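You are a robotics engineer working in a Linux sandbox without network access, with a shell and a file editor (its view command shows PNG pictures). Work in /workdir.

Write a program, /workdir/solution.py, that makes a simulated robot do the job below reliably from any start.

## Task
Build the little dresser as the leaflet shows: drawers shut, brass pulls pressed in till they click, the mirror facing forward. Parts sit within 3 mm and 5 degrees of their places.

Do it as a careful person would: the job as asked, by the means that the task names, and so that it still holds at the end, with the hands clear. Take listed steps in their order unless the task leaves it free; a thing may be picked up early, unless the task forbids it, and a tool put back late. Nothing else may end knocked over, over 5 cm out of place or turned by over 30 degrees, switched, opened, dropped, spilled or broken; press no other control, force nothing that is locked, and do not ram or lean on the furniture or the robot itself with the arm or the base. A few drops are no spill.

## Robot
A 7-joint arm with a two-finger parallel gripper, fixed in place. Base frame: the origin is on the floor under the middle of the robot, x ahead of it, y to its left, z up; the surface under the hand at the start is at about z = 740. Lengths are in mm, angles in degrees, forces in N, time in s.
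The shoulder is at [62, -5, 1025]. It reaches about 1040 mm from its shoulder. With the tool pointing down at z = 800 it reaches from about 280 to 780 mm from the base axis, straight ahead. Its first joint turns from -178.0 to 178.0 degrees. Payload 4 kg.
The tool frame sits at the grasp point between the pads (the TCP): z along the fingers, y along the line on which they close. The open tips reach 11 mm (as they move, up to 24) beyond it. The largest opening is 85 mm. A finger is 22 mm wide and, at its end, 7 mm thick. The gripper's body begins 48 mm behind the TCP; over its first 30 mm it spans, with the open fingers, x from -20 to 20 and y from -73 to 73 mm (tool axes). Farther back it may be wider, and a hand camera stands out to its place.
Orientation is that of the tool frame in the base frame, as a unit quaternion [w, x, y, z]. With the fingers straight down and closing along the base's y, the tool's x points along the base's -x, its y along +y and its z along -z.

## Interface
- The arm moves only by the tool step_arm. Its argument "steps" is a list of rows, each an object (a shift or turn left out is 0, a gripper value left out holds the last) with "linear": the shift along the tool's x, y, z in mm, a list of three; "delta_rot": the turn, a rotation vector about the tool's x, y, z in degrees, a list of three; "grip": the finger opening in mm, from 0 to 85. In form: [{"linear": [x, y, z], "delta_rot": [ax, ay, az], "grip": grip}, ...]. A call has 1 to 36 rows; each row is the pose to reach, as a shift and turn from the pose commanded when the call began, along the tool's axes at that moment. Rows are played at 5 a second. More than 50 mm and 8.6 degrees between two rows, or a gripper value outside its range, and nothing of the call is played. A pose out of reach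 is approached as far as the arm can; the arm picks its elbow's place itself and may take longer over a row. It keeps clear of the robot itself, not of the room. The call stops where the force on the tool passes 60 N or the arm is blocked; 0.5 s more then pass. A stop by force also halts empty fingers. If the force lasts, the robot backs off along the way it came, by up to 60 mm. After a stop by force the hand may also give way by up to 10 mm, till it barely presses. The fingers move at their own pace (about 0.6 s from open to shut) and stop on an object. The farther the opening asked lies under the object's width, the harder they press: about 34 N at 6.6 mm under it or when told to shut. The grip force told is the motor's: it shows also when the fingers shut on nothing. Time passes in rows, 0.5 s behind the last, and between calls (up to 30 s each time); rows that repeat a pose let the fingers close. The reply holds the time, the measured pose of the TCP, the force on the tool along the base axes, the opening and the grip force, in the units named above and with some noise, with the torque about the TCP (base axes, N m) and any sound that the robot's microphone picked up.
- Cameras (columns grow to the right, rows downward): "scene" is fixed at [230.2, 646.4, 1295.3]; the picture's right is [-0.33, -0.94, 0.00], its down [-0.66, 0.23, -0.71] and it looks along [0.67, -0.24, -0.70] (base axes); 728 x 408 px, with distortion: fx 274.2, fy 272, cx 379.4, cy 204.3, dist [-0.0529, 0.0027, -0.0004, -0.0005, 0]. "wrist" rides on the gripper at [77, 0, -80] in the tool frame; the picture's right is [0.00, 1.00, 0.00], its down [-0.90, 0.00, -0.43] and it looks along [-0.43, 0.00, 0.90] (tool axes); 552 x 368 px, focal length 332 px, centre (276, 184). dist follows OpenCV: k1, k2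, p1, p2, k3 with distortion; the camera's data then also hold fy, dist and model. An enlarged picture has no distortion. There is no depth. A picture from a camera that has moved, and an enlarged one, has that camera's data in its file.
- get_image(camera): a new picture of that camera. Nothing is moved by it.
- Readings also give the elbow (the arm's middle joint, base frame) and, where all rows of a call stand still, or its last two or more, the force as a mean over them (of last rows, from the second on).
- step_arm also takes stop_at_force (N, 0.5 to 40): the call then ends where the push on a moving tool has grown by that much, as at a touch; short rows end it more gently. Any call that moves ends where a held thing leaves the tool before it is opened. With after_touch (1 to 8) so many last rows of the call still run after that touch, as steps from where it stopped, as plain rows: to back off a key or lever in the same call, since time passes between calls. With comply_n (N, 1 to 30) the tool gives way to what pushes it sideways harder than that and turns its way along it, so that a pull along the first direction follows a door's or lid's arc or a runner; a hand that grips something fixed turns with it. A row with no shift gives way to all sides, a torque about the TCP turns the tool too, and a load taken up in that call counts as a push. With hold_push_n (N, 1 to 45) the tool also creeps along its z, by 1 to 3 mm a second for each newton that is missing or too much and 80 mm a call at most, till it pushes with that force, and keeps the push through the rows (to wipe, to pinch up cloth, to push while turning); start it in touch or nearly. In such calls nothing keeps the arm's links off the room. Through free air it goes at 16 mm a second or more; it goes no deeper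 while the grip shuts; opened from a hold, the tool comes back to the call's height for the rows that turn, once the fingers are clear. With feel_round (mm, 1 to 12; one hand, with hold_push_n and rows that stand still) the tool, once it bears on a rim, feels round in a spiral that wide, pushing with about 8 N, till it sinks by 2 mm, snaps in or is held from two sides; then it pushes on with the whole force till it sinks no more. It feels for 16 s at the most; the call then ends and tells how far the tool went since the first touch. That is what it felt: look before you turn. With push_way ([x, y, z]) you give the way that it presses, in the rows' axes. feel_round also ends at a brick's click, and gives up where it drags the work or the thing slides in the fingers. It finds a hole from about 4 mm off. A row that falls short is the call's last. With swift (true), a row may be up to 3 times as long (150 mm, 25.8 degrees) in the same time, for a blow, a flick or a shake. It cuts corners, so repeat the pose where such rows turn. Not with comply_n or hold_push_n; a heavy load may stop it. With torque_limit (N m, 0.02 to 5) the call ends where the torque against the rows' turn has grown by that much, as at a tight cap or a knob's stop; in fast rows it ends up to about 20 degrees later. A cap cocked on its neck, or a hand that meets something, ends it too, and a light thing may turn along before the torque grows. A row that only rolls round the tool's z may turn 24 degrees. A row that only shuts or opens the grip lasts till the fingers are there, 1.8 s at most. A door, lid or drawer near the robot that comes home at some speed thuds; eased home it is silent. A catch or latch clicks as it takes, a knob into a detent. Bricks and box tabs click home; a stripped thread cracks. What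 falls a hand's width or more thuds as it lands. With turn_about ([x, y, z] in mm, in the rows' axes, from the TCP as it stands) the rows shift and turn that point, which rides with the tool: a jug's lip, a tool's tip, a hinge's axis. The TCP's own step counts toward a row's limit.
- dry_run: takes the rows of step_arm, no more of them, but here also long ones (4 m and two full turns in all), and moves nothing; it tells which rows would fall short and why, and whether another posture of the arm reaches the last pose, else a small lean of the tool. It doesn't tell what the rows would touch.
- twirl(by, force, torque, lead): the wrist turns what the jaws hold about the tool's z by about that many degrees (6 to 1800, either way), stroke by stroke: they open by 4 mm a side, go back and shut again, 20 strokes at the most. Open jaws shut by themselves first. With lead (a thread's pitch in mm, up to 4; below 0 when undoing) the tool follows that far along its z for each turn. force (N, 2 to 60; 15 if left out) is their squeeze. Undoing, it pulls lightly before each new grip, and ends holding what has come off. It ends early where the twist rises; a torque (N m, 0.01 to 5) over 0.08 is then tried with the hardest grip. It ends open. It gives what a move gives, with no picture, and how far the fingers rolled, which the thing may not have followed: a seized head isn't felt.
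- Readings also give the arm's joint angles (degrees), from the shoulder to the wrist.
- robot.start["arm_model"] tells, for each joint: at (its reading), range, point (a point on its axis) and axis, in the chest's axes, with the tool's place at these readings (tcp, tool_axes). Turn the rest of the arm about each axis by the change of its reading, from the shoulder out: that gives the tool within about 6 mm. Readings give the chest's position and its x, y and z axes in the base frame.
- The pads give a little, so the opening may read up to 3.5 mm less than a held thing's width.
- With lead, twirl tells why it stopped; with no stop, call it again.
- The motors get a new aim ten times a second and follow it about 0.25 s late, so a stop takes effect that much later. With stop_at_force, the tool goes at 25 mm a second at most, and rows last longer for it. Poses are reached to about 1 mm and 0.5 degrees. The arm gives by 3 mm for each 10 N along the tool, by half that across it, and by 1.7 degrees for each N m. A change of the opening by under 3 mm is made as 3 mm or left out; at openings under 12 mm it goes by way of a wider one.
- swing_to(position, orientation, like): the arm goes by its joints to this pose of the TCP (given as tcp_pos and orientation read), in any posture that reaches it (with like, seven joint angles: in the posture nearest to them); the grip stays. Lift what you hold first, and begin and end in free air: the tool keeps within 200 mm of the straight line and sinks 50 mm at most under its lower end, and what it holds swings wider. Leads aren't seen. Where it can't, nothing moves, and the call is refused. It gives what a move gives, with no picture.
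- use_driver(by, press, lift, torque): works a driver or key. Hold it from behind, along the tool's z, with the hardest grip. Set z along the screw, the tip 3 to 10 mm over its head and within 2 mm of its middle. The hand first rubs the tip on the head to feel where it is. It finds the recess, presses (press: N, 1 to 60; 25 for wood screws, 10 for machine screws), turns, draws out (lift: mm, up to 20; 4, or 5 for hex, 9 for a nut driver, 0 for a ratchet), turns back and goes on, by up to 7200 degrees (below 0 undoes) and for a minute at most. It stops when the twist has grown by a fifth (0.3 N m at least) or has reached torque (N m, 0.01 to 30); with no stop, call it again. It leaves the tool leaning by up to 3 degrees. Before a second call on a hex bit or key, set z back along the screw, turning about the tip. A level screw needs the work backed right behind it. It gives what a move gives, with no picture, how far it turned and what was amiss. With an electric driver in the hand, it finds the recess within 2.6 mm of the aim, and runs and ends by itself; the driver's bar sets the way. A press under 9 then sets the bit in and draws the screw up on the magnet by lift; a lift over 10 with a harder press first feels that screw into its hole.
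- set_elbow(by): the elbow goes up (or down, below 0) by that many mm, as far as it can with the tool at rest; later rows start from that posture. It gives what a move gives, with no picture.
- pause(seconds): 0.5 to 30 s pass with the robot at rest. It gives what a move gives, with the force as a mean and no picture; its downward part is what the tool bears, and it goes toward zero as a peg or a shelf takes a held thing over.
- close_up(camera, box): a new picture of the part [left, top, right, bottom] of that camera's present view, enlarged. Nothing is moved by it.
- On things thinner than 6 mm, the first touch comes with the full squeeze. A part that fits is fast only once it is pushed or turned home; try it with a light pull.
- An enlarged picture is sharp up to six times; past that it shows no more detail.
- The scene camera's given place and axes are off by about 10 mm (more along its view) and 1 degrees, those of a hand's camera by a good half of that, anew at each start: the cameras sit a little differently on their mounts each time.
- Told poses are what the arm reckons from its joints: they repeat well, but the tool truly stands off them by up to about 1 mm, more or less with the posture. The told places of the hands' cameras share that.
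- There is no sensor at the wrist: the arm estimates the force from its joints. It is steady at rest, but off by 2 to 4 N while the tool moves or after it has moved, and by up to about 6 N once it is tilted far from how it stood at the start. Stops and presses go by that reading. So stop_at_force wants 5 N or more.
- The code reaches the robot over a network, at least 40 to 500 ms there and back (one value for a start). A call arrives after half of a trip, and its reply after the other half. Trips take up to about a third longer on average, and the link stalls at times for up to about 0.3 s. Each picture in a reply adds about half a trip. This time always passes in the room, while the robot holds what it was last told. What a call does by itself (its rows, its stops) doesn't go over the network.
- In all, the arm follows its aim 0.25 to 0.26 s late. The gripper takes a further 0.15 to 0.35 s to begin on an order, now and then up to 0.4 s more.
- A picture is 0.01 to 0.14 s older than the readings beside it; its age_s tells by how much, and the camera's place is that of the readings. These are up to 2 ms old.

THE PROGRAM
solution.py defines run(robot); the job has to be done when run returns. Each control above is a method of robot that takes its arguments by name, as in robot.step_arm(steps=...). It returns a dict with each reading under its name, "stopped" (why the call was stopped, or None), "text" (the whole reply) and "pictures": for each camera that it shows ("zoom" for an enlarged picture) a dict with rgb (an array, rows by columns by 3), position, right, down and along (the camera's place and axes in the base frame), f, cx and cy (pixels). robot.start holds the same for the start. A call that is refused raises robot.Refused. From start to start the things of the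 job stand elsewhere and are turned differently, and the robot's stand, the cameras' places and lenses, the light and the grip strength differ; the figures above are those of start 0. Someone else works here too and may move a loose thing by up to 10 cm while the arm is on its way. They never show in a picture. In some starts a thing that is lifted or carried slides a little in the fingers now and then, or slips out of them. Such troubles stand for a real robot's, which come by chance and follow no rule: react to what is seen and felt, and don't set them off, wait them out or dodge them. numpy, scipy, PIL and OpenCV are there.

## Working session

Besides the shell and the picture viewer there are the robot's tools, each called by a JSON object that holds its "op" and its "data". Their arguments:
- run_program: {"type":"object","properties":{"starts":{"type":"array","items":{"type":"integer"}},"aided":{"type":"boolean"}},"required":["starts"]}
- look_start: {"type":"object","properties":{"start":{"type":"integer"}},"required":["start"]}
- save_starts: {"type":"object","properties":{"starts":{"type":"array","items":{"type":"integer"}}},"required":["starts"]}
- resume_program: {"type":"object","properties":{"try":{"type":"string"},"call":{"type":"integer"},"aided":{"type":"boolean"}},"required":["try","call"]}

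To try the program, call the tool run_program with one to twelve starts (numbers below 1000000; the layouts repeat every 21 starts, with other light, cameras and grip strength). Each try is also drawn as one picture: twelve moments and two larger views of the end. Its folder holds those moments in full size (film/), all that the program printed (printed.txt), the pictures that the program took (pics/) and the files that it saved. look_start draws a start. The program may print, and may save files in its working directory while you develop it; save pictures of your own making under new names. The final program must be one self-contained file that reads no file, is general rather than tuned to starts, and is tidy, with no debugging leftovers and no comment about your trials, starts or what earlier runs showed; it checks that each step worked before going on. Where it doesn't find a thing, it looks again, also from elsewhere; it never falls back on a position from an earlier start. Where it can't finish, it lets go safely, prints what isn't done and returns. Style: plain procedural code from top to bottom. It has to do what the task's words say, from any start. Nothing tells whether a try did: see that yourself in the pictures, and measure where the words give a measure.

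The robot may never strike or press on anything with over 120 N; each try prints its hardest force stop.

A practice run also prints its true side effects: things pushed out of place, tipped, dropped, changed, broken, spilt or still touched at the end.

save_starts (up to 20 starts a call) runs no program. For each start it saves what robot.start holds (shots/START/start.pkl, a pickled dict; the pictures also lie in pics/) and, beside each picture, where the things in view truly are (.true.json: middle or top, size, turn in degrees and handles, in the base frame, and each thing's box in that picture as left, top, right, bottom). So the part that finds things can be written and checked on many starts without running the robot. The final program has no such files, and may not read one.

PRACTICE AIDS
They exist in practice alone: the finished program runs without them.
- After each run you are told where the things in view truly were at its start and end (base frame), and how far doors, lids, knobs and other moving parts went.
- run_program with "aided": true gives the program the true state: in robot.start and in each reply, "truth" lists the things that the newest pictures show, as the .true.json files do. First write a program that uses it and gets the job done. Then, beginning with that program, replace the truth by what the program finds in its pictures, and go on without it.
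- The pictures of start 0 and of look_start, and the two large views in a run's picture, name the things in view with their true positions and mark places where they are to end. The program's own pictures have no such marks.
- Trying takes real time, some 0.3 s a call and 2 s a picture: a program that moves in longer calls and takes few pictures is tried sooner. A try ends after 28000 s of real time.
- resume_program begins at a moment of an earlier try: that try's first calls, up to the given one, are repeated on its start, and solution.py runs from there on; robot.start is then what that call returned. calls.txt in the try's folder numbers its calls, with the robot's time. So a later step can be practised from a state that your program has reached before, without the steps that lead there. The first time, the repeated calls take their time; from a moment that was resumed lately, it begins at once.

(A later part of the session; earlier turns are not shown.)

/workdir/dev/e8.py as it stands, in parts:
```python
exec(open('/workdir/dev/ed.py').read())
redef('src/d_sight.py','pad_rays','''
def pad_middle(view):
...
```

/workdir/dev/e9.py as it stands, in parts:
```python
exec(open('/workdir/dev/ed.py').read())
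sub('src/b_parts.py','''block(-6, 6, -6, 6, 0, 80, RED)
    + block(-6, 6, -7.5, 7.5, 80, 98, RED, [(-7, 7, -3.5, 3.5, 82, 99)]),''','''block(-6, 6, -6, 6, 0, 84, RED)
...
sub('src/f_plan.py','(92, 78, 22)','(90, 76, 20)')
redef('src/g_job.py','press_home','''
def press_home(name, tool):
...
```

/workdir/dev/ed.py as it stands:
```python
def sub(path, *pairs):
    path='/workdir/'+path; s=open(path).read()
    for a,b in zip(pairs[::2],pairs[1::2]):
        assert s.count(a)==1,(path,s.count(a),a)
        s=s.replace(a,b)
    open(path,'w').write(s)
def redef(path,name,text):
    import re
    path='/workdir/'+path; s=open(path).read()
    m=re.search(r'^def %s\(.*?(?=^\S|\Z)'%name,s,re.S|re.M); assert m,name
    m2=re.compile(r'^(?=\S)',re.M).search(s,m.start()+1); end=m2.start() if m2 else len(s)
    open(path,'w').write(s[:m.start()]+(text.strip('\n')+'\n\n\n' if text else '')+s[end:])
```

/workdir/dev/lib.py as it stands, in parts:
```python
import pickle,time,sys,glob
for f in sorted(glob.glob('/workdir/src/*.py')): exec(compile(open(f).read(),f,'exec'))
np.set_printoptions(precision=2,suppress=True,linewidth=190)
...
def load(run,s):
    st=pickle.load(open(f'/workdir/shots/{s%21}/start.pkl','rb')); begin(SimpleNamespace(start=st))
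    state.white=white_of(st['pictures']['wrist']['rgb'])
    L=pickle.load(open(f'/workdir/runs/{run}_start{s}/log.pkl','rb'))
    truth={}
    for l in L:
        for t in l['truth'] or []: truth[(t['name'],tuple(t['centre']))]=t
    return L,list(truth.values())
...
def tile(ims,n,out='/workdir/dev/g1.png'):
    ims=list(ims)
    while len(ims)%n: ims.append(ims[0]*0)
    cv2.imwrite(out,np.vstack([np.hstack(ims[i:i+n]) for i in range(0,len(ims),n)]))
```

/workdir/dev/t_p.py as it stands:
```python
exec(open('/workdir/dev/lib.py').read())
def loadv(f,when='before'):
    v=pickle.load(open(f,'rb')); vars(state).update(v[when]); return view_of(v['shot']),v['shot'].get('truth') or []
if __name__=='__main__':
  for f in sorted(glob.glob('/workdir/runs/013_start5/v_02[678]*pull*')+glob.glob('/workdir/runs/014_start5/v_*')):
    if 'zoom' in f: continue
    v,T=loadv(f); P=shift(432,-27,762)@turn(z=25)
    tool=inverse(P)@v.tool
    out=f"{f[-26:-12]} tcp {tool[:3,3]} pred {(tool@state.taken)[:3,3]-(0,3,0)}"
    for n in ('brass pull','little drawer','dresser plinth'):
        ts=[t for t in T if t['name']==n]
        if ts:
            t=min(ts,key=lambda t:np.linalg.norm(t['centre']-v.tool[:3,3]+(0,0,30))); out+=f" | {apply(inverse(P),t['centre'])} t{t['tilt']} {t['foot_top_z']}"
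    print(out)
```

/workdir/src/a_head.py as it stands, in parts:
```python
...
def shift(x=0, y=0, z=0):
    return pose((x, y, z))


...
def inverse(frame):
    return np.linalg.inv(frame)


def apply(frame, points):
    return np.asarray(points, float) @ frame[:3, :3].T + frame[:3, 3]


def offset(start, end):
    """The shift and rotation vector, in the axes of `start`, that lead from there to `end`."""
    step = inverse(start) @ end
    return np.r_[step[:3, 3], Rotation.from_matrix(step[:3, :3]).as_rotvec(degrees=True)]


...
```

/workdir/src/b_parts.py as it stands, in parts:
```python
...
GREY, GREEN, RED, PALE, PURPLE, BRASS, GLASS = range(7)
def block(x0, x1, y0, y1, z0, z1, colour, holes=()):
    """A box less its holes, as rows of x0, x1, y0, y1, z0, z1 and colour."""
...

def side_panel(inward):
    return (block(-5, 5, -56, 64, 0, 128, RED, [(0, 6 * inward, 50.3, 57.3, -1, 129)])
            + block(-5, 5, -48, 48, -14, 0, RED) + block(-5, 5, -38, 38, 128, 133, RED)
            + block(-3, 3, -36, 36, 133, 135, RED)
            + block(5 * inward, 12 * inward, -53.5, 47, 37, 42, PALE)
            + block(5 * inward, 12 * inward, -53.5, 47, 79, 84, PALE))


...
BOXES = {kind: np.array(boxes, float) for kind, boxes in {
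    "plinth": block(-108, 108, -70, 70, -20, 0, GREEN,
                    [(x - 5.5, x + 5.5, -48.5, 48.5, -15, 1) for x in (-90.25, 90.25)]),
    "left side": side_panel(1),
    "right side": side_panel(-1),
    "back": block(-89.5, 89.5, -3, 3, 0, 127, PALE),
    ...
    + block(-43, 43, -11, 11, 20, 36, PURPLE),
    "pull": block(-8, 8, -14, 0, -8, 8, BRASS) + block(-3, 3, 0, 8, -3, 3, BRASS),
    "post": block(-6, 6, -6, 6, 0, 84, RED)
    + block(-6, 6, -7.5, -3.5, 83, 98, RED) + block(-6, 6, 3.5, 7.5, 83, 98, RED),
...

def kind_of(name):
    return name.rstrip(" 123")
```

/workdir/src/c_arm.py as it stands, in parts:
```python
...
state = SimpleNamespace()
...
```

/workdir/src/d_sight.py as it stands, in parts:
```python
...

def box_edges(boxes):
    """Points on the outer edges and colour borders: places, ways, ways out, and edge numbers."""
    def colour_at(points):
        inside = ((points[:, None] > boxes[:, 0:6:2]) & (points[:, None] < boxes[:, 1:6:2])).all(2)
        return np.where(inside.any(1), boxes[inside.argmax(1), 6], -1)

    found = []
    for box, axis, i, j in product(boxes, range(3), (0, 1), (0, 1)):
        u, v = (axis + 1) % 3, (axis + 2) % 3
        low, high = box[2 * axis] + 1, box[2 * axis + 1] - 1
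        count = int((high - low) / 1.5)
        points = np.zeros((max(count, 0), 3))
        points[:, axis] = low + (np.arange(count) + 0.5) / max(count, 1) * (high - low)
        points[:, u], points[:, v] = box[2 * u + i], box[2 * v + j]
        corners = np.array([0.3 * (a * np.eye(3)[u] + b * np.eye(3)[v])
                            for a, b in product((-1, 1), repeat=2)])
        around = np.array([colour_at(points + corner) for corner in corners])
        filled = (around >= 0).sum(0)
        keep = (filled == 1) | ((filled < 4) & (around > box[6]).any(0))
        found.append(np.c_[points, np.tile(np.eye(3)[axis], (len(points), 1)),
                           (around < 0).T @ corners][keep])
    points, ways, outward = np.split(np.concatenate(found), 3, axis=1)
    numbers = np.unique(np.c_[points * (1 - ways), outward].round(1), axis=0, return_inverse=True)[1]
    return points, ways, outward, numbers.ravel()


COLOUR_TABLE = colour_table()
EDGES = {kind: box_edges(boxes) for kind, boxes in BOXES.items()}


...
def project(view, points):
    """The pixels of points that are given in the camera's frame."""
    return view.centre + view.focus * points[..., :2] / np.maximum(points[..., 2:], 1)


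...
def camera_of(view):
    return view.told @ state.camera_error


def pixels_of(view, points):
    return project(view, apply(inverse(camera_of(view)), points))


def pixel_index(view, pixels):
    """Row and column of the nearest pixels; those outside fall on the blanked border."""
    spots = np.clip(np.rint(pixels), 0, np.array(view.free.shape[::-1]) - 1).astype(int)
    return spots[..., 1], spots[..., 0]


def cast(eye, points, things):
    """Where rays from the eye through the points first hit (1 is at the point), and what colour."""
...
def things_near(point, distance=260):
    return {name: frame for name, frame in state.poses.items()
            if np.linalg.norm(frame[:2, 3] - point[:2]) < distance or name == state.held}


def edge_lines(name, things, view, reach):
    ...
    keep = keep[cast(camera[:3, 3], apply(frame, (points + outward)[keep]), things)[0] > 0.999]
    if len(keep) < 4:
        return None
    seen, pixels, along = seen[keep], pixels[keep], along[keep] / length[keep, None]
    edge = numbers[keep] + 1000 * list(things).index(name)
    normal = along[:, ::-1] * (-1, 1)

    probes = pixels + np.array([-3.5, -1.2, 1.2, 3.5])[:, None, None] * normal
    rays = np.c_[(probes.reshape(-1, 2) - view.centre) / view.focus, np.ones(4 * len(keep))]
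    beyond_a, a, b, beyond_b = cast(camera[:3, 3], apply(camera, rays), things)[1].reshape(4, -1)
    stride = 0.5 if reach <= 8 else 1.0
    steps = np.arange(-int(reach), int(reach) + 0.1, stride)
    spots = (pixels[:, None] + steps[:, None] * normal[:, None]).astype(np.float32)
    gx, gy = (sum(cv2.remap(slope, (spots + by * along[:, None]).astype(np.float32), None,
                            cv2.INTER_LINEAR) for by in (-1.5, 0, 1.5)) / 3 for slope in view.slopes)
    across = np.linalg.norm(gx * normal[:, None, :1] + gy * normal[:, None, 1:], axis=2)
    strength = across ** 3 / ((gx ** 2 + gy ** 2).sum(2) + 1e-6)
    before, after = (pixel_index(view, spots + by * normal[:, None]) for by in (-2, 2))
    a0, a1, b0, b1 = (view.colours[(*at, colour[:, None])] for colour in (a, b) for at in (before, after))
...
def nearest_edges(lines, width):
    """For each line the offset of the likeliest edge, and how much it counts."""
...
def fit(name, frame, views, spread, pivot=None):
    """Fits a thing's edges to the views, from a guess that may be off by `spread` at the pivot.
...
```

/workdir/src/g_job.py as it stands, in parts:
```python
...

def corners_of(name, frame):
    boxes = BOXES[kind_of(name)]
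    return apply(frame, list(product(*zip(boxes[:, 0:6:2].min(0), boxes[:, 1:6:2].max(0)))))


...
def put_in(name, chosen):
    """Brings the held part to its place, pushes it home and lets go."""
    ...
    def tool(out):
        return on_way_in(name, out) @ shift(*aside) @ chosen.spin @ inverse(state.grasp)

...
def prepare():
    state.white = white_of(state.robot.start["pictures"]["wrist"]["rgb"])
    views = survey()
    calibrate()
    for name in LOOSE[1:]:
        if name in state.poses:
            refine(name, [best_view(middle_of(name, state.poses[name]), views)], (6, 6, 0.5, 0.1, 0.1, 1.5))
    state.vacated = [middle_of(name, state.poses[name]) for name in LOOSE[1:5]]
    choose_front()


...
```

View /workdir/dev/g1.png

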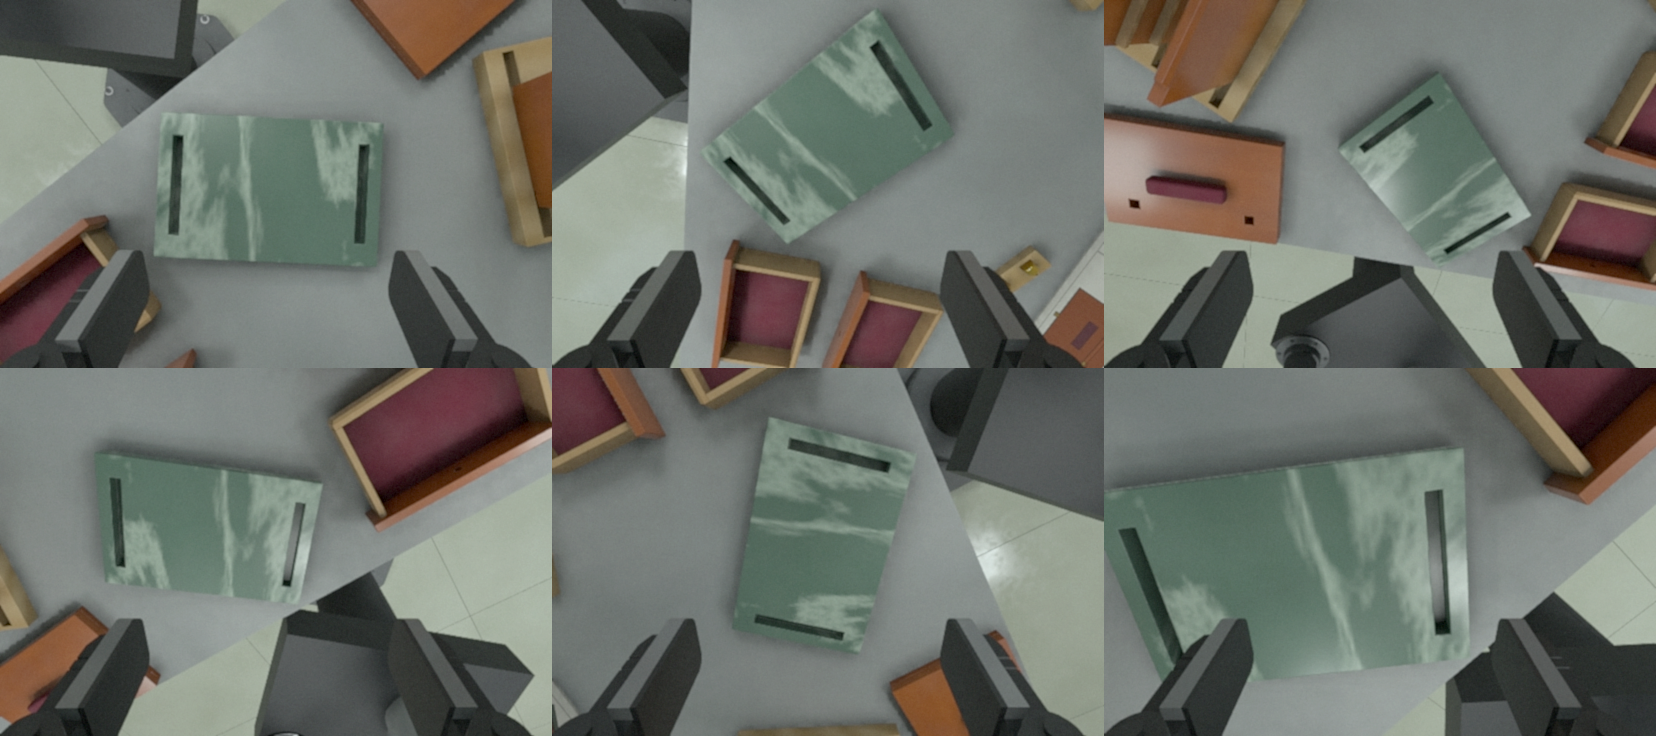

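View /workdir/dev/g2.png

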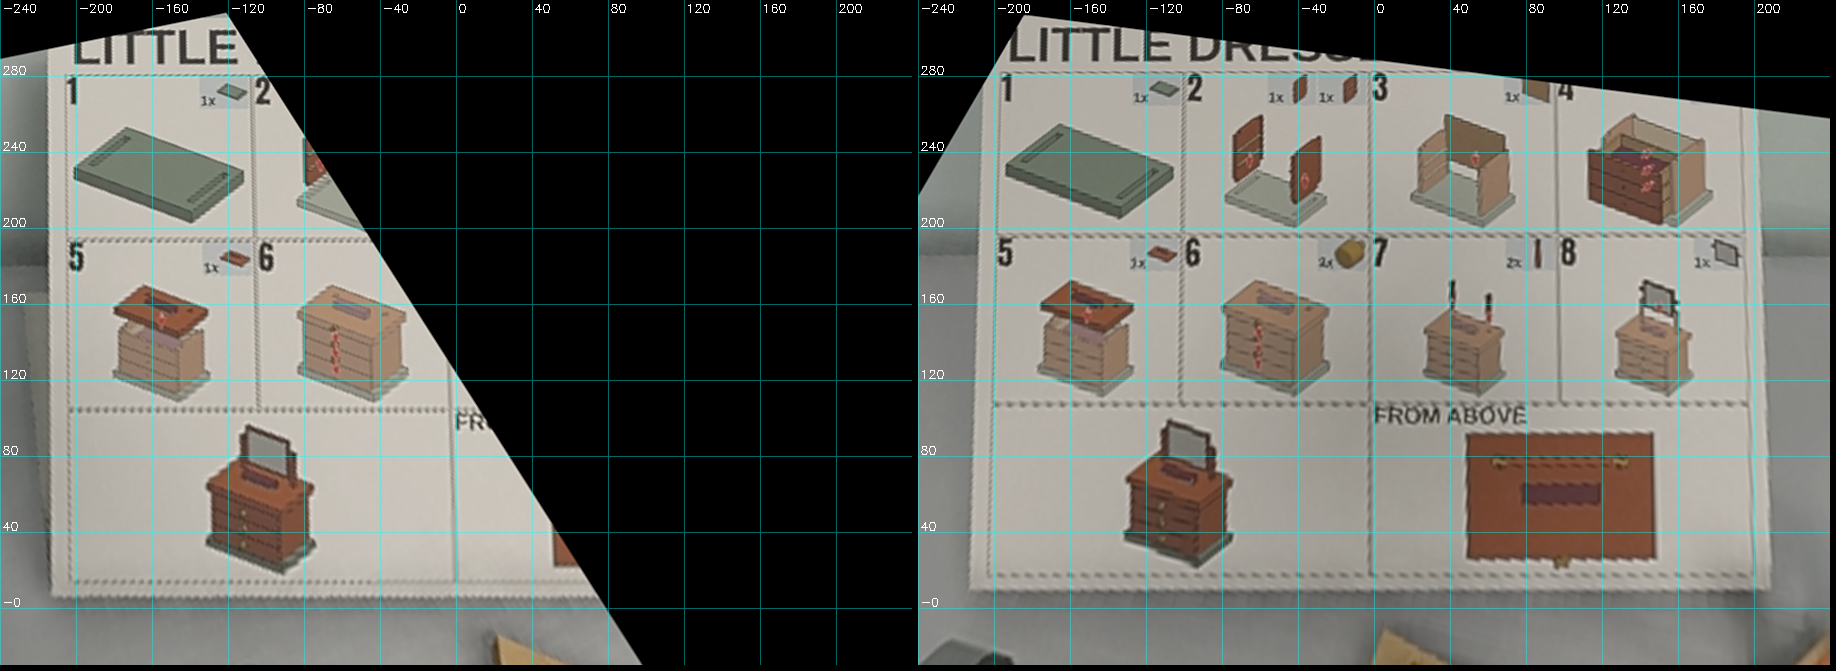

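```bash
cd /workdir && ls runs/019_start4/v_* | tail -18 | xargs -n1 basename | tr '\n' ' '; python3 - <<'EOF'
import cv2,glob,numpy as np,pickle
fs=[f for f in sorted(glob.glob('/workdir/runs/019_start4/v_*pull1*'))]
ims=[]
for f in fs:
    if any(k in f for k in ('zoom','change','put_in')):
        ims.append((255*(pickle.load(open(f,'rb'))['shot']['rgb'][:,:,::-1]/255.)**.8).astype(np.uint8)); print(f[-30:],ims[-1].shape)
ims=[cv2.resize(i,(552,368)) for i in ims][:6]
cv2.imwrite('/workdir/dev/g1.png',np.vstack([np.hstack(ims[:3]),np.hstack(ims[3:6])]))
EOF
```

```text
v_0251_top_put_in.pkl v_0252_top_zoom_on.pkl v_0255_top_put_in.pkl v_0258_top_check.pkl v_0263_pull1_sight_stock.pkl v_0264_pull1_zoom_on.pkl v_0272_pull1_change_hold.pkl v_0277_pull1_change_hold.pkl v_0279_pull1_change_hold.pkl v_0287_pull1_put_in.pkl v_0289_pull1_put_in.pkl v_0292_pull1_put_in.pkl v_0295_pull1_check.pkl v_0300_pull2_sight_stock.pkl v_0301_pull2_zoom_on.pkl v_0309_pull2_change_hold.pkl v_0314_pull2_change_hold.pkl v_0316_pull2_change_hold.pkl tart4/v_0264_pull1_zoom_on.pkl (368, 552, 3)
4/v_0272_pull1_change_hold.pkl (368, 552, 3)
4/v_0277_pull1_change_hold.pkl (368, 552, 3)
4/v_0279_pull1_change_hold.pkl (368, 552, 3)
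start4/v_0287_pull1_put_in.pkl (368, 552, 3)
start4/v_0289_pull1_put_in.pkl (368, 552, 3)
start4/v_0292_pull1_put_in.pkl (368, 552, 3)
```

View /workdir/dev/g1.png

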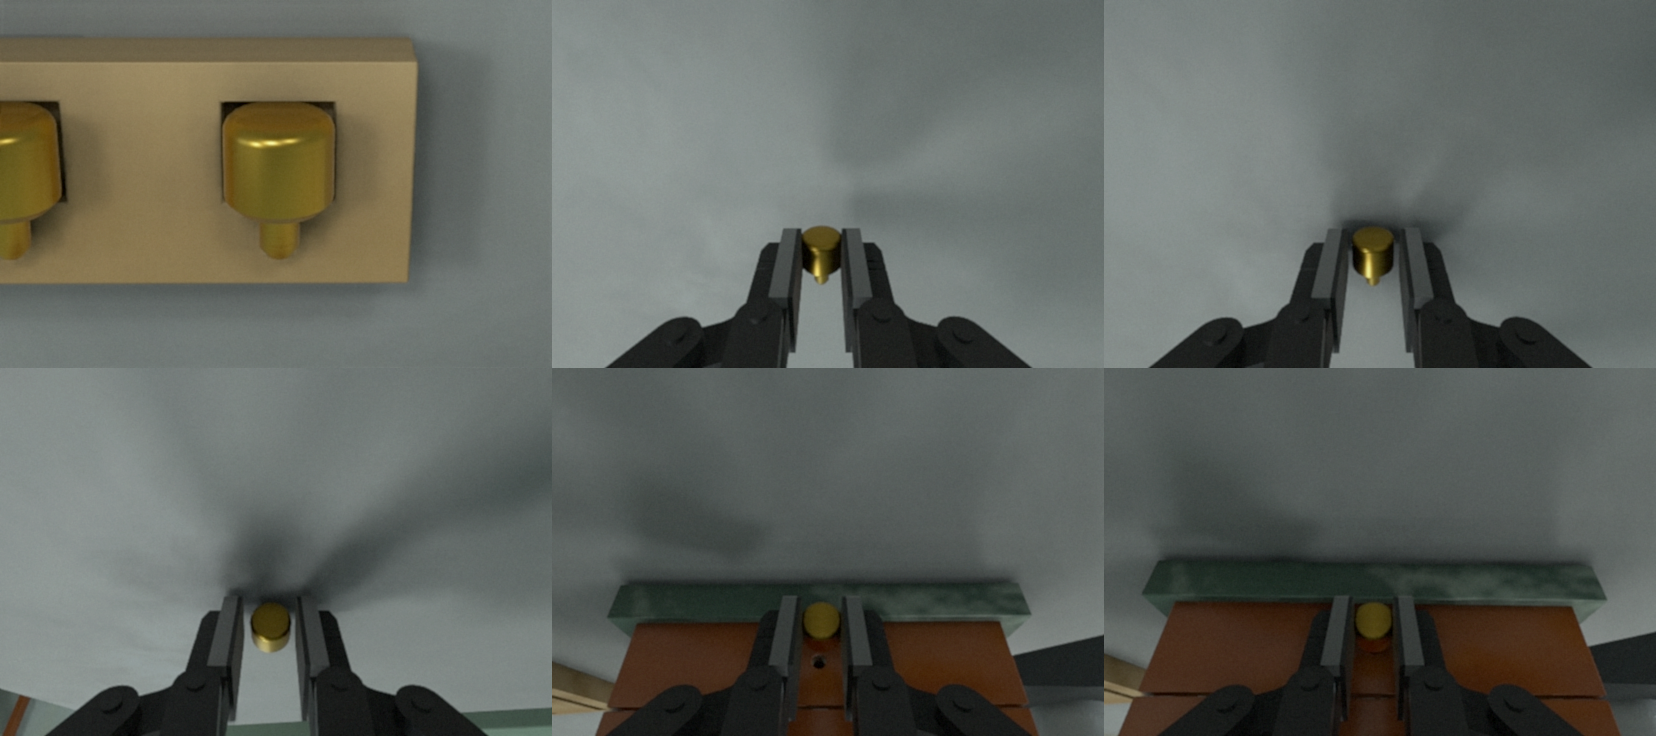

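```bash
cd /workdir && cp -r src dev/src_v1 && cat > dev/p1.py <<'EOF'
exec(open('/workdir/dev/ed.py').read())
sub('src/b_parts.py',
'''    "pull": block(-8, 8, -14, 0, -8, 8, BRASS) + block(-3, 3, 0, 8, -3, 3, BRASS),
''','''    "pull": rod(8, -14, 0, BRASS) + block(-2.7, 2.7, 0, 8, -2.7, 2.7, BRASS),
''',
'''def side_panel(inward):''','''def rod(radius, y0, y1, colour):
    """A round rod along y, as a stack of boxes."""
    levels = radius * np.array([-1, -0.82, -0.45, 0.45, 0.82, 1])
    return [[-half, half, y0, y1, low, high, colour] for low, high, half
            in zip(levels, levels[1:], radius * np.array([0.4, 0.77, 1, 0.77, 0.4]))]


def side_panel(inward):''',
'''def kind_of(name):
    return name.rstrip(" 123")
''','''def kind_of(name):
    return name.rstrip(" 123")


def boxes_of(name):
    return BOXES[kind_of(name)]


def corners_of(name, frame=np.eye(4)):
    """The corners of a thing's bounding box."""
    boxes = boxes_of(name)
    return apply(frame, list(product(*zip(boxes[:, 0:6:2].min(0), boxes[:, 1:6:2].max(0)))))


def middle_of(name, frame=np.eye(4)):
    return corners_of(name, frame).mean(0)
''')
redef('src/d_sight.py','middle_of','')
redef('src/g_job.py','corners_of','')
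redef('src/d_sight.py','box_edges','''
def colour_at(boxes, points):
    """The colour of the box that each point lies in, or -1."""
    inside = ((points[:, None] > boxes[:, 0:6:2]) & (points[:, None] < boxes[:, 1:6:2])).all(2)
    return np.where(inside.any(1), boxes[inside.argmax(1), 6], -1)


def box_edges(boxes):
    """Points on the outer edges and colour borders: places, ways, ways out, and edge numbers."""
    found = [np.zeros((0, 9))]
    for box, axis, i, j in product(boxes, range(3), (0, 1), (0, 1)):
        u, v = (axis + 1) % 3, (axis + 2) % 3
        low, high = box[2 * axis] + 1, box[2 * axis + 1] - 1
        count = int((high - low) / 1.5)
        points = np.zeros((max(count, 0), 3))
        points[:, axis] = low + (np.arange(count) + 0.5) / max(count, 1) * (high - low)
        points[:, u], points[:, v] = box[2 * u + i], box[2 * v + j]
        corners = np.array([0.3 * (a * np.eye(3)[u] + b * np.eye(3)[v])
                            for a, b in product((-1, 1), repeat=2)])
        around = np.array([colour_at(boxes, points + corner) for corner in corners])
        filled = (around >= 0).sum(0)
        keep = (filled == 1) | ((filled < 4) & (around > box[6]).any(0))
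        found.append(np.c_[points, np.tile(np.eye(3)[axis], (len(points), 1)),
                           (around < 0).T @ corners][keep])
    points, ways, outward = np.split(np.concatenate(found), 3, axis=1)
    numbers = np.unique(np.c_[points * (1 - ways), outward].round(1), axis=0, return_inverse=True)[1]
    return points, ways, outward, numbers.ravel()


def box_skin(boxes):
    """Points spread over the outer faces: places, normals as long as their areas, and colours."""
    found = []
    for box, axis, end in product(boxes, range(3), (0, 1)):
        low, size = box[0:6:2], box[1:6:2] - box[0:6:2]
        area = size.prod() / size[axis]
        count = int(4 * np.sqrt(area)) + 1
        shares = np.insert((np.arange(1, count + 1)[:, None] * (0.7549, 0.5698)) % 1, axis, end, 1)
        points, normal = low + shares * size, (2 * end - 1) * np.eye(3)[axis]
        rows = np.c_[points, np.tile([*normal * area / count, box[6]], (count, 1))]
        found.append(rows[colour_at(boxes, points + 0.1 * normal) < 0])
    rows = np.concatenate(found)
    return rows[:, :3], rows[:, 3:6], rows[:, 6].astype(int)
''')
sub('src/d_sight.py','''EDGES = {kind: box_edges(boxes) for kind, boxes in BOXES.items()}
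''','''SKINS = {kind: box_skin(boxes) for kind, boxes in BOXES.items()}
# A pull is round: it has no edges to go by.
EDGES = {kind: box_edges(boxes[:0] if kind == "pull" else boxes) for kind, boxes in BOXES.items()}
''',
'''    rays = np.c_[(probes.reshape(-1, 2) - view.centre) / view.focus, np.ones(4 * len(keep))]
    beyond_a, a, b, beyond_b = cast(camera[:3, 3], apply(camera, rays), things)[1].reshape(4, -1)
''','''    beyond_a, a, b, beyond_b = cast(camera[:3, 3], rays_of(view, probes), things)[1].reshape(4, -1)
''',
'''def pixel_index(view, pixels):''','''def rays_of(view, pixels):
    """The points that these pixels show at a depth of 1."""
    flat = (np.reshape(pixels, (-1, 2)) - view.centre) / view.focus
    return apply(camera_of(view), np.c_[flat, np.ones(len(flat))])


def pixel_index(view, pixels):''')
import glob,re
for f in glob.glob('/workdir/src/*.py'):
    s=open(f).read()
    if 'b_parts' not in f: open(f,'w').write(re.sub(r'BOXES\[kind_of\(([\w.]+)\)\]',r'boxes_of(\1)',s))
EOF
python3 dev/p1.py; cat > src/dd_loose.py <<'EOF'
# ---------------------------------------------------------------- seeing a part in any pose

def spread_out(image, radii):
    """Lets the peaks of an image fade out over these radii."""
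    return np.max([cv2.dilate(image, cv2.getStructuringElement(cv2.MORPH_ELLIPSE, (2 * r + 1,) * 2))
                   * np.float32(1 - i / len(radii)) for i, r in enumerate(radii)], 0)


def clues(name, view):
    """What a view shows that the known things, apart from this one, do not account for.

    `colours` tells by pixel and colour how much a surface there would explain, `edges` does so
    by pixel and direction, coarsely and finely, and `depth` tells how far off the known things are.
    """
    things = {other: frame for other, frame in state.poses.items() if other != name}
    height, width = view.free.shape
    grid = np.stack(np.meshgrid(np.arange(1.5, width, 4), np.arange(1.5, height, 4)), 2)
    depth, colour = (cv2.resize(np.float32(found).reshape(grid.shape[:2]), (width, height),
                                interpolation=cv2.INTER_NEAREST)
                     for found in cast(view.camera[:3, 3], rays_of(view, grid), things))
    expected = cv2.dilate(np.float32(colour[..., None] == np.arange(GLASS)), np.ones((7, 7)))
    colours = view.colours - (view.colours[..., :GLASS] * expected).max(2, keepdims=True)
    colours[..., GLASS] = 0
    colours[~view.free] = 0

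    explained = np.zeros(view.free.shape, np.uint8)
    for lines in filter(None, (edge_lines(other, things, view, 5) for other in things)):
        explained[pixel_index(view, lines.pixels)] = 1
    explained = cv2.dilate(explained, np.ones((6, 6), np.uint8))[..., None]
    gx, gy = view.slopes
    across = np.stack([np.linalg.norm(gy * np.cos(angle) - gx * np.sin(angle), axis=2)
                       for angle in np.float32(np.arange(8) * np.pi / 8)], 2)
    strength = across ** 5 / ((gx ** 2 + gy ** 2).sum(2, keepdims=True) ** 2 + 1e-9)
    evidence = strength / (strength + 0.06)
    colours -= 1.5 * explained * evidence.max(2, keepdims=True)
    evidence *= 1 - np.float32(0.7) * explained
    edges = [(spread_out(evidence, radii) - 0.2) * view.free[..., None]
             for radii in ((1, 3, 5, 8), (0, 1, 2))]
    return SimpleNamespace(view=view, colours=colours, edges=edges,
                           depth=cv2.dilate(depth, np.ones((5, 5))))


def likeness(name, frames, all_clues, fine=True, most=600):
    """How well a part at each of these poses would account for the clues; goes by `most` points."""
    (points, normals, colours), (corners, ways, outward, _) = (
        [column[::len(column) // most + 1] for column in table[kind_of(name)]]
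        for table in (SKINS, EDGES))
    skin_step, edge_step = (len(table[kind_of(name)][0]) // most + 1 for table in (SKINS, EDGES))
    scores = []
    for batch in np.array_split(frames, len(frames) * most // 100000 + 1):
        score = 0
        for clue in all_clues:
            local = np.float32(inverse(clue.view.camera) @ batch)
            axes, origin = local[:, :3, :3].transpose(0, 2, 1), local[:, None, :3, 3]
            eye = -origin @ local[:, :3, :3]

            seen = np.float32(points) @ axes + origin
            at = pixel_index(clue.view, project(clue.view, seen))
            area = np.maximum(eye[:, 0] @ normals.T - (points * normals).sum(1), 0)
            area *= (seen[..., 2] < clue.depth[at] + 8) / np.maximum(seen[..., 2], 20) ** 3
            score += 0.1 * skin_step * clue.view.focus ** 2 * (area * clue.colours[(*at, colours)]).sum(1)

            seen = np.float32(corners) @ axes + origin
            pixels = project(clue.view, seen)
            at = pixel_index(clue.view, pixels)
            dx, dy = np.moveaxis(project(clue.view, seen + np.float32(ways) @ axes) - pixels, 2, 0)
            shown = ((eye - corners) * outward > 0).any(2) & (seen[..., 2] < clue.depth[at] + 8)
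            direction = np.rint(np.arctan2(dy, dx) * 8 / np.pi).astype(int) % 8
            score += 1.5 * edge_step * (np.hypot(dx, dy) * shown * clue.edges[fine][(*at, direction)]).sum(1)
        scores.append(score)
    return np.concatenate(scores)


def jitter(frames, pivot, spread, count):
    """For each pose, itself and others that are shifted and turned at random at a point of the part."""
    steps = state.random.normal(size=(len(frames) * count, 6)) * spread
    steps *= state.random.uniform(0.2, 1.3, (len(steps), 1))
    steps[::count] = 0
    moves = np.tile(np.eye(4), (len(steps), 1, 1))
    moves[:, :3, :3] = Rotation.from_rotvec(steps[:, 3:], degrees=True).as_matrix()
    moves[:, :3, 3] = steps[:, :3]
    return np.repeat(frames, count, 0) @ pivot @ moves @ inverse(pivot)


def climb(name, frames, all_clues, pivot, spread, rounds, **detail):
    """Improves each of the poses by random steps that get smaller; gives them best first."""
    frames = np.reshape(frames, (-1, 4, 4))
    for scale in np.geomspace(1, 0.2, rounds):
        trials = jitter(frames, pivot, scale * np.array(spread), 30)
        scores = likeness(name, trials, all_clues, **detail).reshape(-1, 30)
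        frames = trials[scores.argmax(1) + 30 * np.arange(len(frames))]
    return frames[np.argsort(-scores.max(1))]


def slid(name, frame, view):
    """The held part's pose if the view shows that it has slid or turned between the pads."""
    all_clues = [clues(name, view)]
    pivot = inverse(frame) @ view.tool @ shift(z=12)
    trials = jitter(frame[None], pivot, (7, 0, 12, 0, 3, 0), 1500)
    trials = trials[np.argsort(-likeness(name, trials, all_clues, fine=False))[:10]]
    trials = climb(name, trials, all_clues, pivot, (2.5, 0.2, 4, 0, 1, 0), 6, most=1200)[:3]
    best = climb(name, trials, all_clues, pivot, (0.8, 0.3, 1.5, 0.3, 0.4, 0.1), 6, most=3000)[0]
    stay = climb(name, frame, all_clues, pivot, (0.3, 0.3, 0.3, 0.3, 0.1, 0.1), 4, most=3000)[0]
    return best, likeness(name, np.array([stay, best]), all_clues, most=3000)
EOF
sed -i 's/view\.camera\b/camera_of(view)/; s/inverse(clue.camera_of(view))/inverse(camera_of(clue.view))/' src/dd_loose.py
cat >> dev/lib.py <<'EOF'
TRUE = {"plinth": "dresser plinth", "left side": "left dresser side", "right side": "right dresser side", "back": "back panel", "drawer": "little drawer", "top": "dresser top", "post": "mirror post", "mirror": "framed mirror", "pull": "brass pull", "rack": "panel rack", "post holder": "post holder", "pull holder": "knob holder", "leaflet": "dresser leaflet"}
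def true_of(T,name,frame):
    c=middle_of(name,frame); ts=[t for t in T if t['name']==TRUE[kind_of(name)]]
    return min(ts,key=lambda t:np.linalg.norm(c-t['centre'])) if ts else None
def err(T,name,frame):
    t=true_of(T,name,frame)
    return ((middle_of(name,frame)-t['centre'])@frame[:3,:3]).round(1) if t else None
EOF
cat > dev/t2.py <<'EOF'
exec(open('/workdir/dev/t_p.py').read().split("if __name__")[0])
for s in sys.argv[1:]:
    last=None
    for f in sorted(glob.glob(f'runs/019_start{s}/v_*put_in.pkl')):
        v,T=loadv(f); name=state.held
        if not name or name==last: continue
        last=name; frame=v.tool@state.taken; t=time.time()
        best,sc=slid(name,frame,v)
        print(s,name,'before',err(T,name,frame),'after',err(T,name,best),'pitch',offset(v.tool,best@inverse(frame)@v.tool)[4].round(1),sc.round(),round(time.time()-t,1))
EOF
python3 dev/t2.py 1 2 30 4 55
```

```text
1 right side before [-0.3  0.4  2.1] after [-0.7  0.1 -2.2] pitch -0.0 [1463. 1547.] 0.7
1 left side before [-0.8  0.8 -0.2] after [-0.9  1.5 -3.3] pitch 1.2 [1579. 1614.] 0.7
1 back before [-0.9  0.2 -0.8] after [-0.7  0.5 -0.9] pitch -0.5 [576. 583.] 0.7
1 drawer 1 before [ 0.1  0.7 -0.8] after [ 0.6  0.8 -0.6] pitch -1.9 [8388. 8690.] 0.7
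1 drawer 2 before [-0.2  0.3 -0.2] after [-0.2  0.5 -3.1] pitch 0.4 [7525. 7767.] 0.7
1 drawer 3 before [ 0.8  0.8 -0. ] after [ 0.3  0.9 -5.1] pitch 0.8 [7429. 7589.] 0.7
1 top before [0.4 1.2 6. ] after [7.9 1.3 3.7] pitch -1.9 [8964. 9690.] 0.8
2 right side before [ 0.4 -0.5 -0.4] after [ 0.3 -1.2 -3.2] pitch -0.4 [1354. 1382.] 0.6
2 left side before [-0.1 -0.1 -0.6] after [ 0.   0.6 -3.3] pitch 0.6 [1387. 1410.] 0.7
2 back before [ 1.5 -0.7 15.3] after [ 0.9 -0.5 -0.5] pitch 0.2 [612. 704.] 0.7
30 right side before [ 0.2 -0.2 -0.6] after [ 0.3  0.7 -2.7] pitch 1.3 [1693. 1699.] 0.7
30 left side before [-0.3  0.9  0. ] after [-0.4  4.6  3.5] pitch 4.9 [1383. 1414.] 0.7
30 back before [ 3.5  0.  -0.2] after [-0.2  0.2 -1.3] pitch -0.6 [581. 689.] 0.6
30 drawer 1 before [-0.2  0.9 -0.1] after [ 4.8  0.4 28.8] pitch 4.4 [8046. 7862.] 0.7
30 drawer 2 before [ 1.  -0.   4.1] after [ 0.6 -0.  -1.1] pitch 0.8 [7912. 8128.] 0.7
30 drawer 3 before [-0.2  0.2 -0.6] after [-0.2  0.4 -1.2] pitch 1.2 [8040. 8211.] 0.7
30 top before [ 0.6  1.2 -0.1] after [8.3 1.3 1.7] pitch 5.2 [10272. 10383.] 0.8
30 pull 1 before [-0.8 -1.7 -0.4] after [-0.7 20.7 -8.4] pitch 5.4 [ 68. 107.] 0.4
4 right side before [-0.6 -0.1 -0.5] after [-1.   3.6 -4.9] pitch 3.4 [1382. 1408.] 0.6
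4 left side before [-0.6  0.4  4.3] after [-0.1  1.3 -1.3] pitch 0.5 [1180. 1312.] 0.6
4 back before [-0.8 -0.3 -0.6] after [-1.2 -0.1 13. ] pitch 1.8 [530. 537.] 0.6
4 drawer 1 before [0.2 0.  0.4] after [ 0.5  0.1 -2.3] pitch 1.7 [7540. 7576.] 0.7
4 drawer 2 before [ 0.4 -0.5 -0.7] after [-0.2 -0.4 -1.6] pitch 0.6 [6676. 6781.] 0.7
4 drawer 3 before [-0.7  0.6 -0.3] after [-0.5  0.8 -0.9] pitch 1.1 [6603. 6646.] 0.7
4 top before [-0.4  0.7 -0.8] after [0.4 1.1 1.9] pitch -1.3 [8672. 8579.] 0.8
4 pull 1 before [-0.7 -0.6 -0.2] after [ -0.3  26.2 -17. ] pitch -3.0 [54. 99.] 0.3
55 right side before [ 0.3  0.7 -0.6] after [ 0.5  0.2 -0.7] pitch -0.1 [1625. 1625.] 0.6
55 left side before [-1.  -0.6 -0.7] after [-1.6 -1.  -1.1] pitch 0.2 [1420. 1423.] 0.7
55 back before [-3.   0.8 -0.9] after [-2.6  0.4  6.6] pitch 0.5 [784. 824.] 0.7
55 drawer 1 before [4.2 0.4 6.6] after [ 2.7  0.1 16.4] pitch 1.6 [6595. 7195.] 0.7
```

```bash
cd /workdir && python3 - <<'EOF'
import cv2,glob,numpy as np
fs=[sorted(glob.glob(f'runs/019_start{s}/o_*{n}_put_in.jpg'))[0] for s,n in ((1,'top'),(55,'drawer1'),(4,'leftside'),(2,'back'),(55,'back'))]+[sorted(glob.glob('runs/018_start5/o_*mirror_put_in.jpg'))[0]]
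ims=[cv2.resize(cv2.imread(f),(660,440),interpolation=cv2.INTER_AREA) for f in fs]
cv2.imwrite('/workdir/dev/g1.png',np.vstack([np.hstack(ims[:3]),np.hstack(ims[3:6])]))
EOF
```

```text
(no output)
```

View /workdir/dev/g1.png

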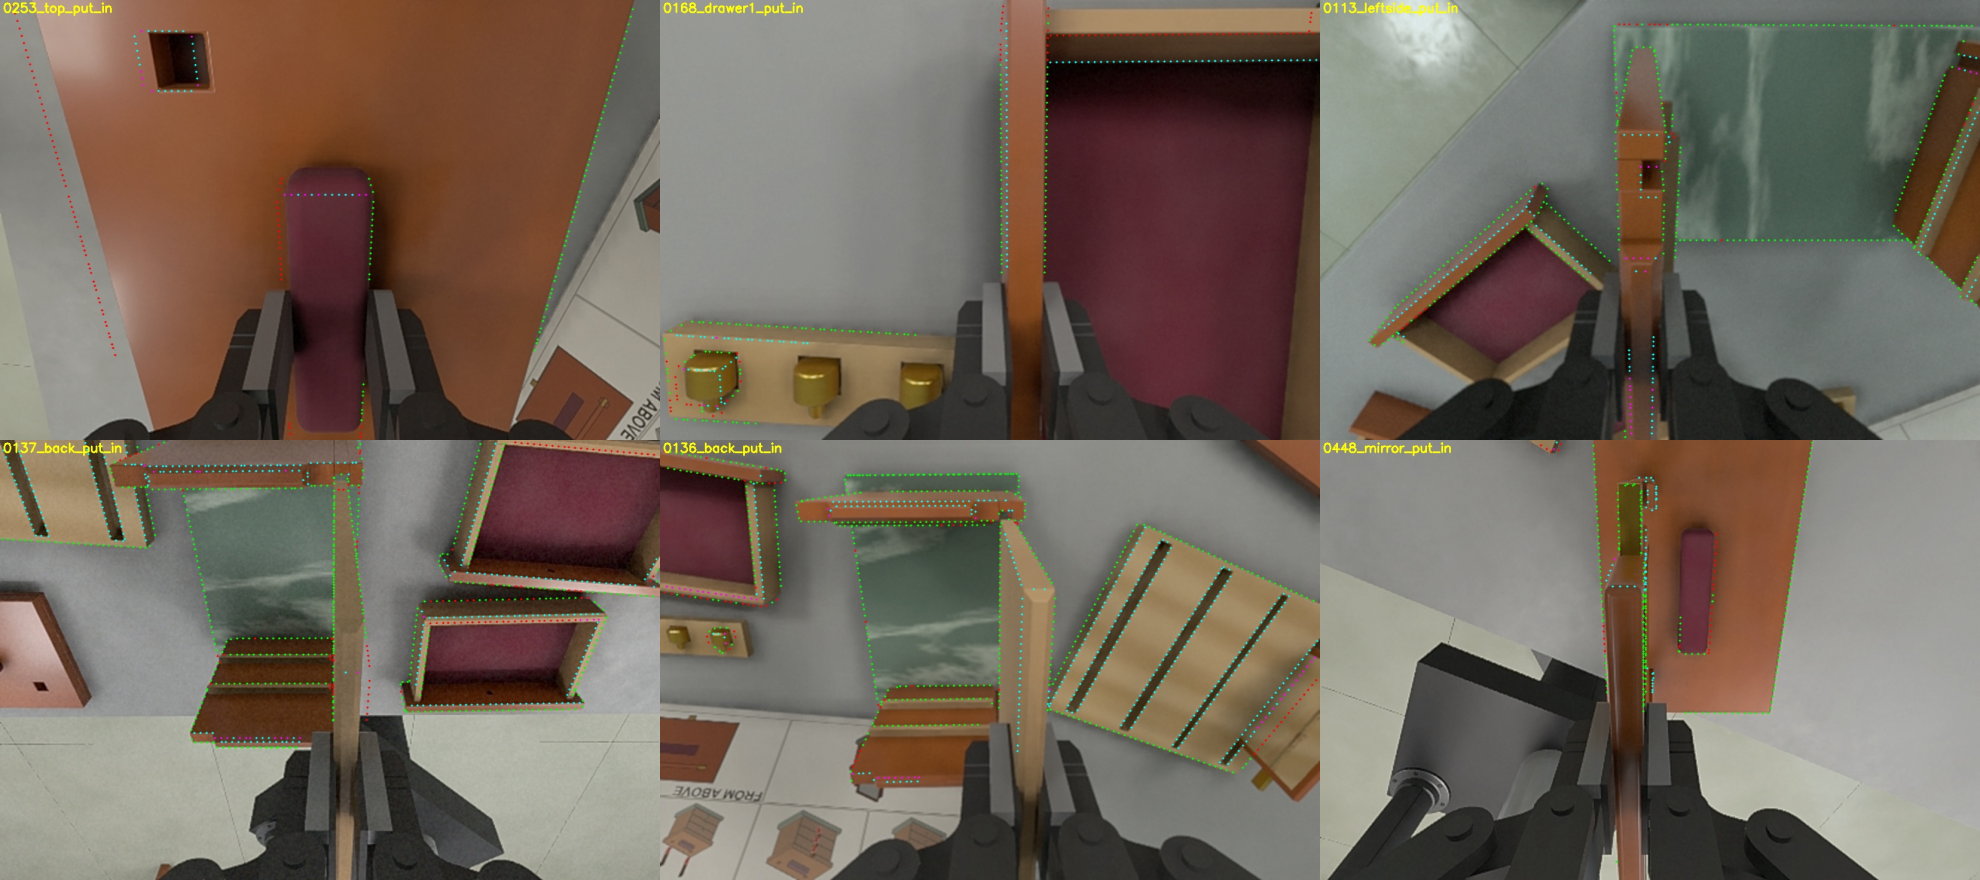

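```bash
cd /workdir && cat > dev/t2.py <<'EOF'
exec(open('/workdir/dev/t_p.py').read().split("if __name__")[0])
def verdict(name,frame,view):
    things={**things_near(frame[:3,3]),name:frame}
    l=edge_lines(name,things,view,5)
    if not l or not len(l.seen): return 0
    gap,w=nearest_edges(l,1.5); noise=np.hypot(.5,.25*view.focus/l.seen[:,2])
    q=np.minimum(w/np.where(l.border,.35,.15),1)*np.exp(-.5*(gap/(1.3*noise))**2)
    e=np.unique(l.edge,return_inverse=True)[1]; n=np.bincount(e)[e]
    return ((q-np.where(l.border,.55,.4))*np.where(l.border,1,.5)/np.sqrt(n)).sum()
def paint(name,frame,view,rays):
    things={**things_near(frame[:3,3]),name:frame}
    c=cast(camera_of(view)[:3,3],rays[1],things)[1]
    return view.colours[(*rays[0],c)].sum()
out=[]
for s in sys.argv[1:]:
    last=None
    for f in sorted(glob.glob(f'runs/019_start{s}/v_*put_in.pkl')):
        v,T=loadv(f); name=state.held
        if not name or name==last or 'pull' in name: continue
        last=name; frame=v.tool@state.taken; t=time.time()
        hull=cv2.convexHull(np.clip(pixels_of(v,np.concatenate([corners_of(name,frame@shift(x,0,z)) for x in(-10,10) for z in (0,-20)])),-2000,2000).astype(np.int32))
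        m=np.zeros(v.free.shape,np.uint8); cv2.fillConvexPoly(m,hull,1); m=(cv2.dilate(m,np.ones((9,9)))>0)&v.free
        yx=np.argwhere(m); yx=yx[state.random.choice(len(yx),4000)]; rays=(tuple(yx.T),rays_of(v,yx[:,::-1]))
        along=np.cross(v.tool[:3,1],(0,0,1)); R=[]
        droop=1.2 if 'drawer' in name else .3
        for dz,dx in product((0,-5,-10,-15,-20),(0,-5,5)):
            g=shift(*(dx*along+(0,0,dz)))@frame
            fr=fit(name,g,[v],(2.2,.7,2.2,droop,.4,.3),pivot=v.tool)[0]
            R.append((verdict(name,fr,v),paint(name,fr,v,rays)*m.sum()/4000,err(T,name,fr),fr))
        fr=fit(name,frame,[v],(1.2,.7,.6,droop,.5,.3),pivot=v.tool)[0]
        R.append((verdict(name,fr,v),paint(name,fr,v,rays)*m.sum()/4000,err(T,name,fr),fr))
        a=max(R,key=lambda r:r[0]); b=max(R,key=lambda r:r[1]); n=R[-1]
        print(f"{s:2} {name[:9]:9}",err(T,name,frame)[::2],'| narrow',n[2][::2],f'| edge {a[0]-n[0]:.1f}',a[2][::2],f'| paint {b[1]-n[1]:.0f}',b[2][::2],round(time.time()-t,1))
EOF
python3 dev/t2.py 1 2 30 > /tmp/a.txt & python3 dev/t2.py 4 55 28 52; wait; cat /tmp/a.txt
```

```text
4  right sid [-0.6 -0.5] | narrow [-0.6 -1.1] | edge 3.1 [-0.7 -3.2] | paint 0 [-0.6 -1.1] 2.6
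4  left side [-0.6  4.3] | narrow [-0.9  3.1] | edge 6.9 [-0.7 -3. ] | paint 0 [-0.9  3.1] 2.7
4  back      [-0.8 -0.6] | narrow [-0.5 -0.6] | edge 0.1 [-0.3 -1.5] | paint 4 [-0.6 -0.6] 1.3
4  drawer 1  [0.2 0.4] | narrow [-0.1  0.8] | edge 0.0 [-0.1  0.8] | paint 1112 [ 0.5 -1.9] 3.9
4  drawer 2  [ 0.4 -0.7] | narrow [-0.2 -0.7] | edge 0.0 [-0.2 -0.7] | paint 103 [-0.2 -1.1] 4.5
4  drawer 3  [-0.7 -0.3] | narrow [-0.6 -0.4] | edge 0.1 [-0.6 -0.5] | paint 0 [-0.6 -0.4] 4.5
4  top       [-0.4 -0.8] | narrow [-0.4 -0.8] | edge 0.0 [-0.4 -0.8] | paint 0 [-0.4 -0.8] 3.6
55 right sid [ 0.3 -0.6] | narrow [ 0.3 -1.3] | edge 2.4 [ 0.3 -3.6] | paint 0 [ 0.3 -1.3] 3.7
55 left side [-1.  -0.7] | narrow [-1.1 -1.4] | edge 1.8 [-1.1 -3.1] | paint 0 [-1.1 -1.4] 2.9
55 back      [-3.  -0.9] | narrow [-1.5 -0.9] | edge 0.6 [-0.7 -5.5] | paint 0 [-1.5 -0.9] 1.8
55 drawer 1  [4.2 6.6] | narrow [1.2 7. ] | edge 7.9 [-2.1 -3.7] | paint 2109 [-1.9 -3. ] 4.2
28 right sid [0.8 0.3] | narrow [ 0.6 -0.4] | edge 1.3 [ 0.6 -2.4] | paint 0 [ 0.6 -1.1] 2.4
28 left side [-0.   0.5] | narrow [0.1 0.4] | edge 0.0 [0.1 0.4] | paint 8 [ 0.1 -0.1] 3.9
28 back      [-0.2 -0.6] | narrow [-0.4 -0.5] | edge 0.1 [-0.2 -0.8] | paint 3 [-0.7 -0.3] 2.3
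52 right sid [ 0.1 -1.6] | narrow [-0.1 -2.1] | edge 1.6 [-0.2 -3.4] | paint 0 [-0.1 -2.1] 3.2
52 left side [-0.8 -0.6] | narrow [-0.8 -1.3] | edge 0.0 [-0.8 -1.3] | paint 0 [-0.8 -1.3] 2.8
52 back      [ 0.1 -0.7] | narrow [-0.7 -0.8] | edge 1.2 [-0.5 -2. ] | paint 31 [-1.5 -1.3] 1.4
1  right sid [-0.3  2.1] | narrow [-0.4  1.3] | edge 3.1 [-0.5 -2.1] | paint 36 [-0.4 -1.2] 2.8
1  left side [-0.8 -0.2] | narrow [-0.9 -0.3] | edge 1.7 [-0.9 -1.4] | paint 0 [-0.9 -0.3] 3.6
1  back      [-0.9 -0.8] | narrow [-0.4 -0.9] | edge 0.4 [-0.6 -2. ] | paint 6 [-0.4 -1.4] 0.9
1  drawer 1  [ 0.1 -0.8] | narrow [ 0.1 -0.5] | edge 0.0 [ 0.2 -0.7] | paint 63 [ 1.  -3.9] 3.6
1  drawer 2  [-0.2 -0.2] | narrow [-0.1  0.2] | edge 0.2 [-0.1 -0.2] | paint 0 [-0.1  0.2] 4.1
1  drawer 3  [ 0.8 -0. ] | narrow [0.6 1. ] | edge 0.8 [ 0.4 -1.4] | paint 403 [ 0.4 -1.4] 4.3
1  top       [0.4 6. ] | narrow [0.5 5.7] | edge 14.6 [ 0.2 -0.7] | paint 8146 [ 1.3 -0.6] 4.3
2  right sid [ 0.4 -0.4] | narrow [ 0.4 -1. ] | edge 0.7 [ 0.4 -2.3] | paint 0 [ 0.4 -1. ] 2.6
2  left side [-0.1 -0.6] | narrow [-0.3 -0.6] | edge 0.1 [-0.3 -2.5] | paint 7 [-0.3 -0.3] 3.7
2  back      [ 1.5 15.3] | narrow [ 0.5 14.9] | edge 4.3 [-2.   0.7] | paint 444 [-2.   0.7] 2.8
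30 right sid [ 0.2 -0.6] | narrow [ 0.  -1.2] | edge 1.5 [ 0.1 -2.8] | paint 0 [ 0.  -1.2] 3.3
30 left side [-0.3  0. ] | narrow [-0.4 -0.3] | edge 1.3 [-0.3 -1.8] | paint 0 [-0.4 -0.3] 3.8
30 back      [ 3.5 -0.2] | narrow [ 0.  -0.1] | edge 0.7 [-0.5 -1.9] | paint 0 [ 0.  -0.1] 2.8
30 drawer 1  [-0.2 -0.1] | narrow [-0.4 -0. ] | edge 0.0 [-0.4 -0. ] | paint 79 [-0.5 -0.4] 4.2
30 drawer 2  [1.  4.1] | narrow [0.9 4.3] | edge 4.3 [ 0.7 -0.2] | paint 1643 [ 0.7 -0.2] 4.5
30 drawer 3  [-0.2 -0.6] | narrow [-0.2 -0.5] | edge 0.2 [-0.2 -0.5] | paint 0 [-0.2 -0.5] 3.0
30 top       [ 0.6 -0.1] | narrow [ 0.3 -0.3] | edge 0.0 [ 0.3 -0.3] | paint 0 [ 0.3 -0.3] 2.1
```

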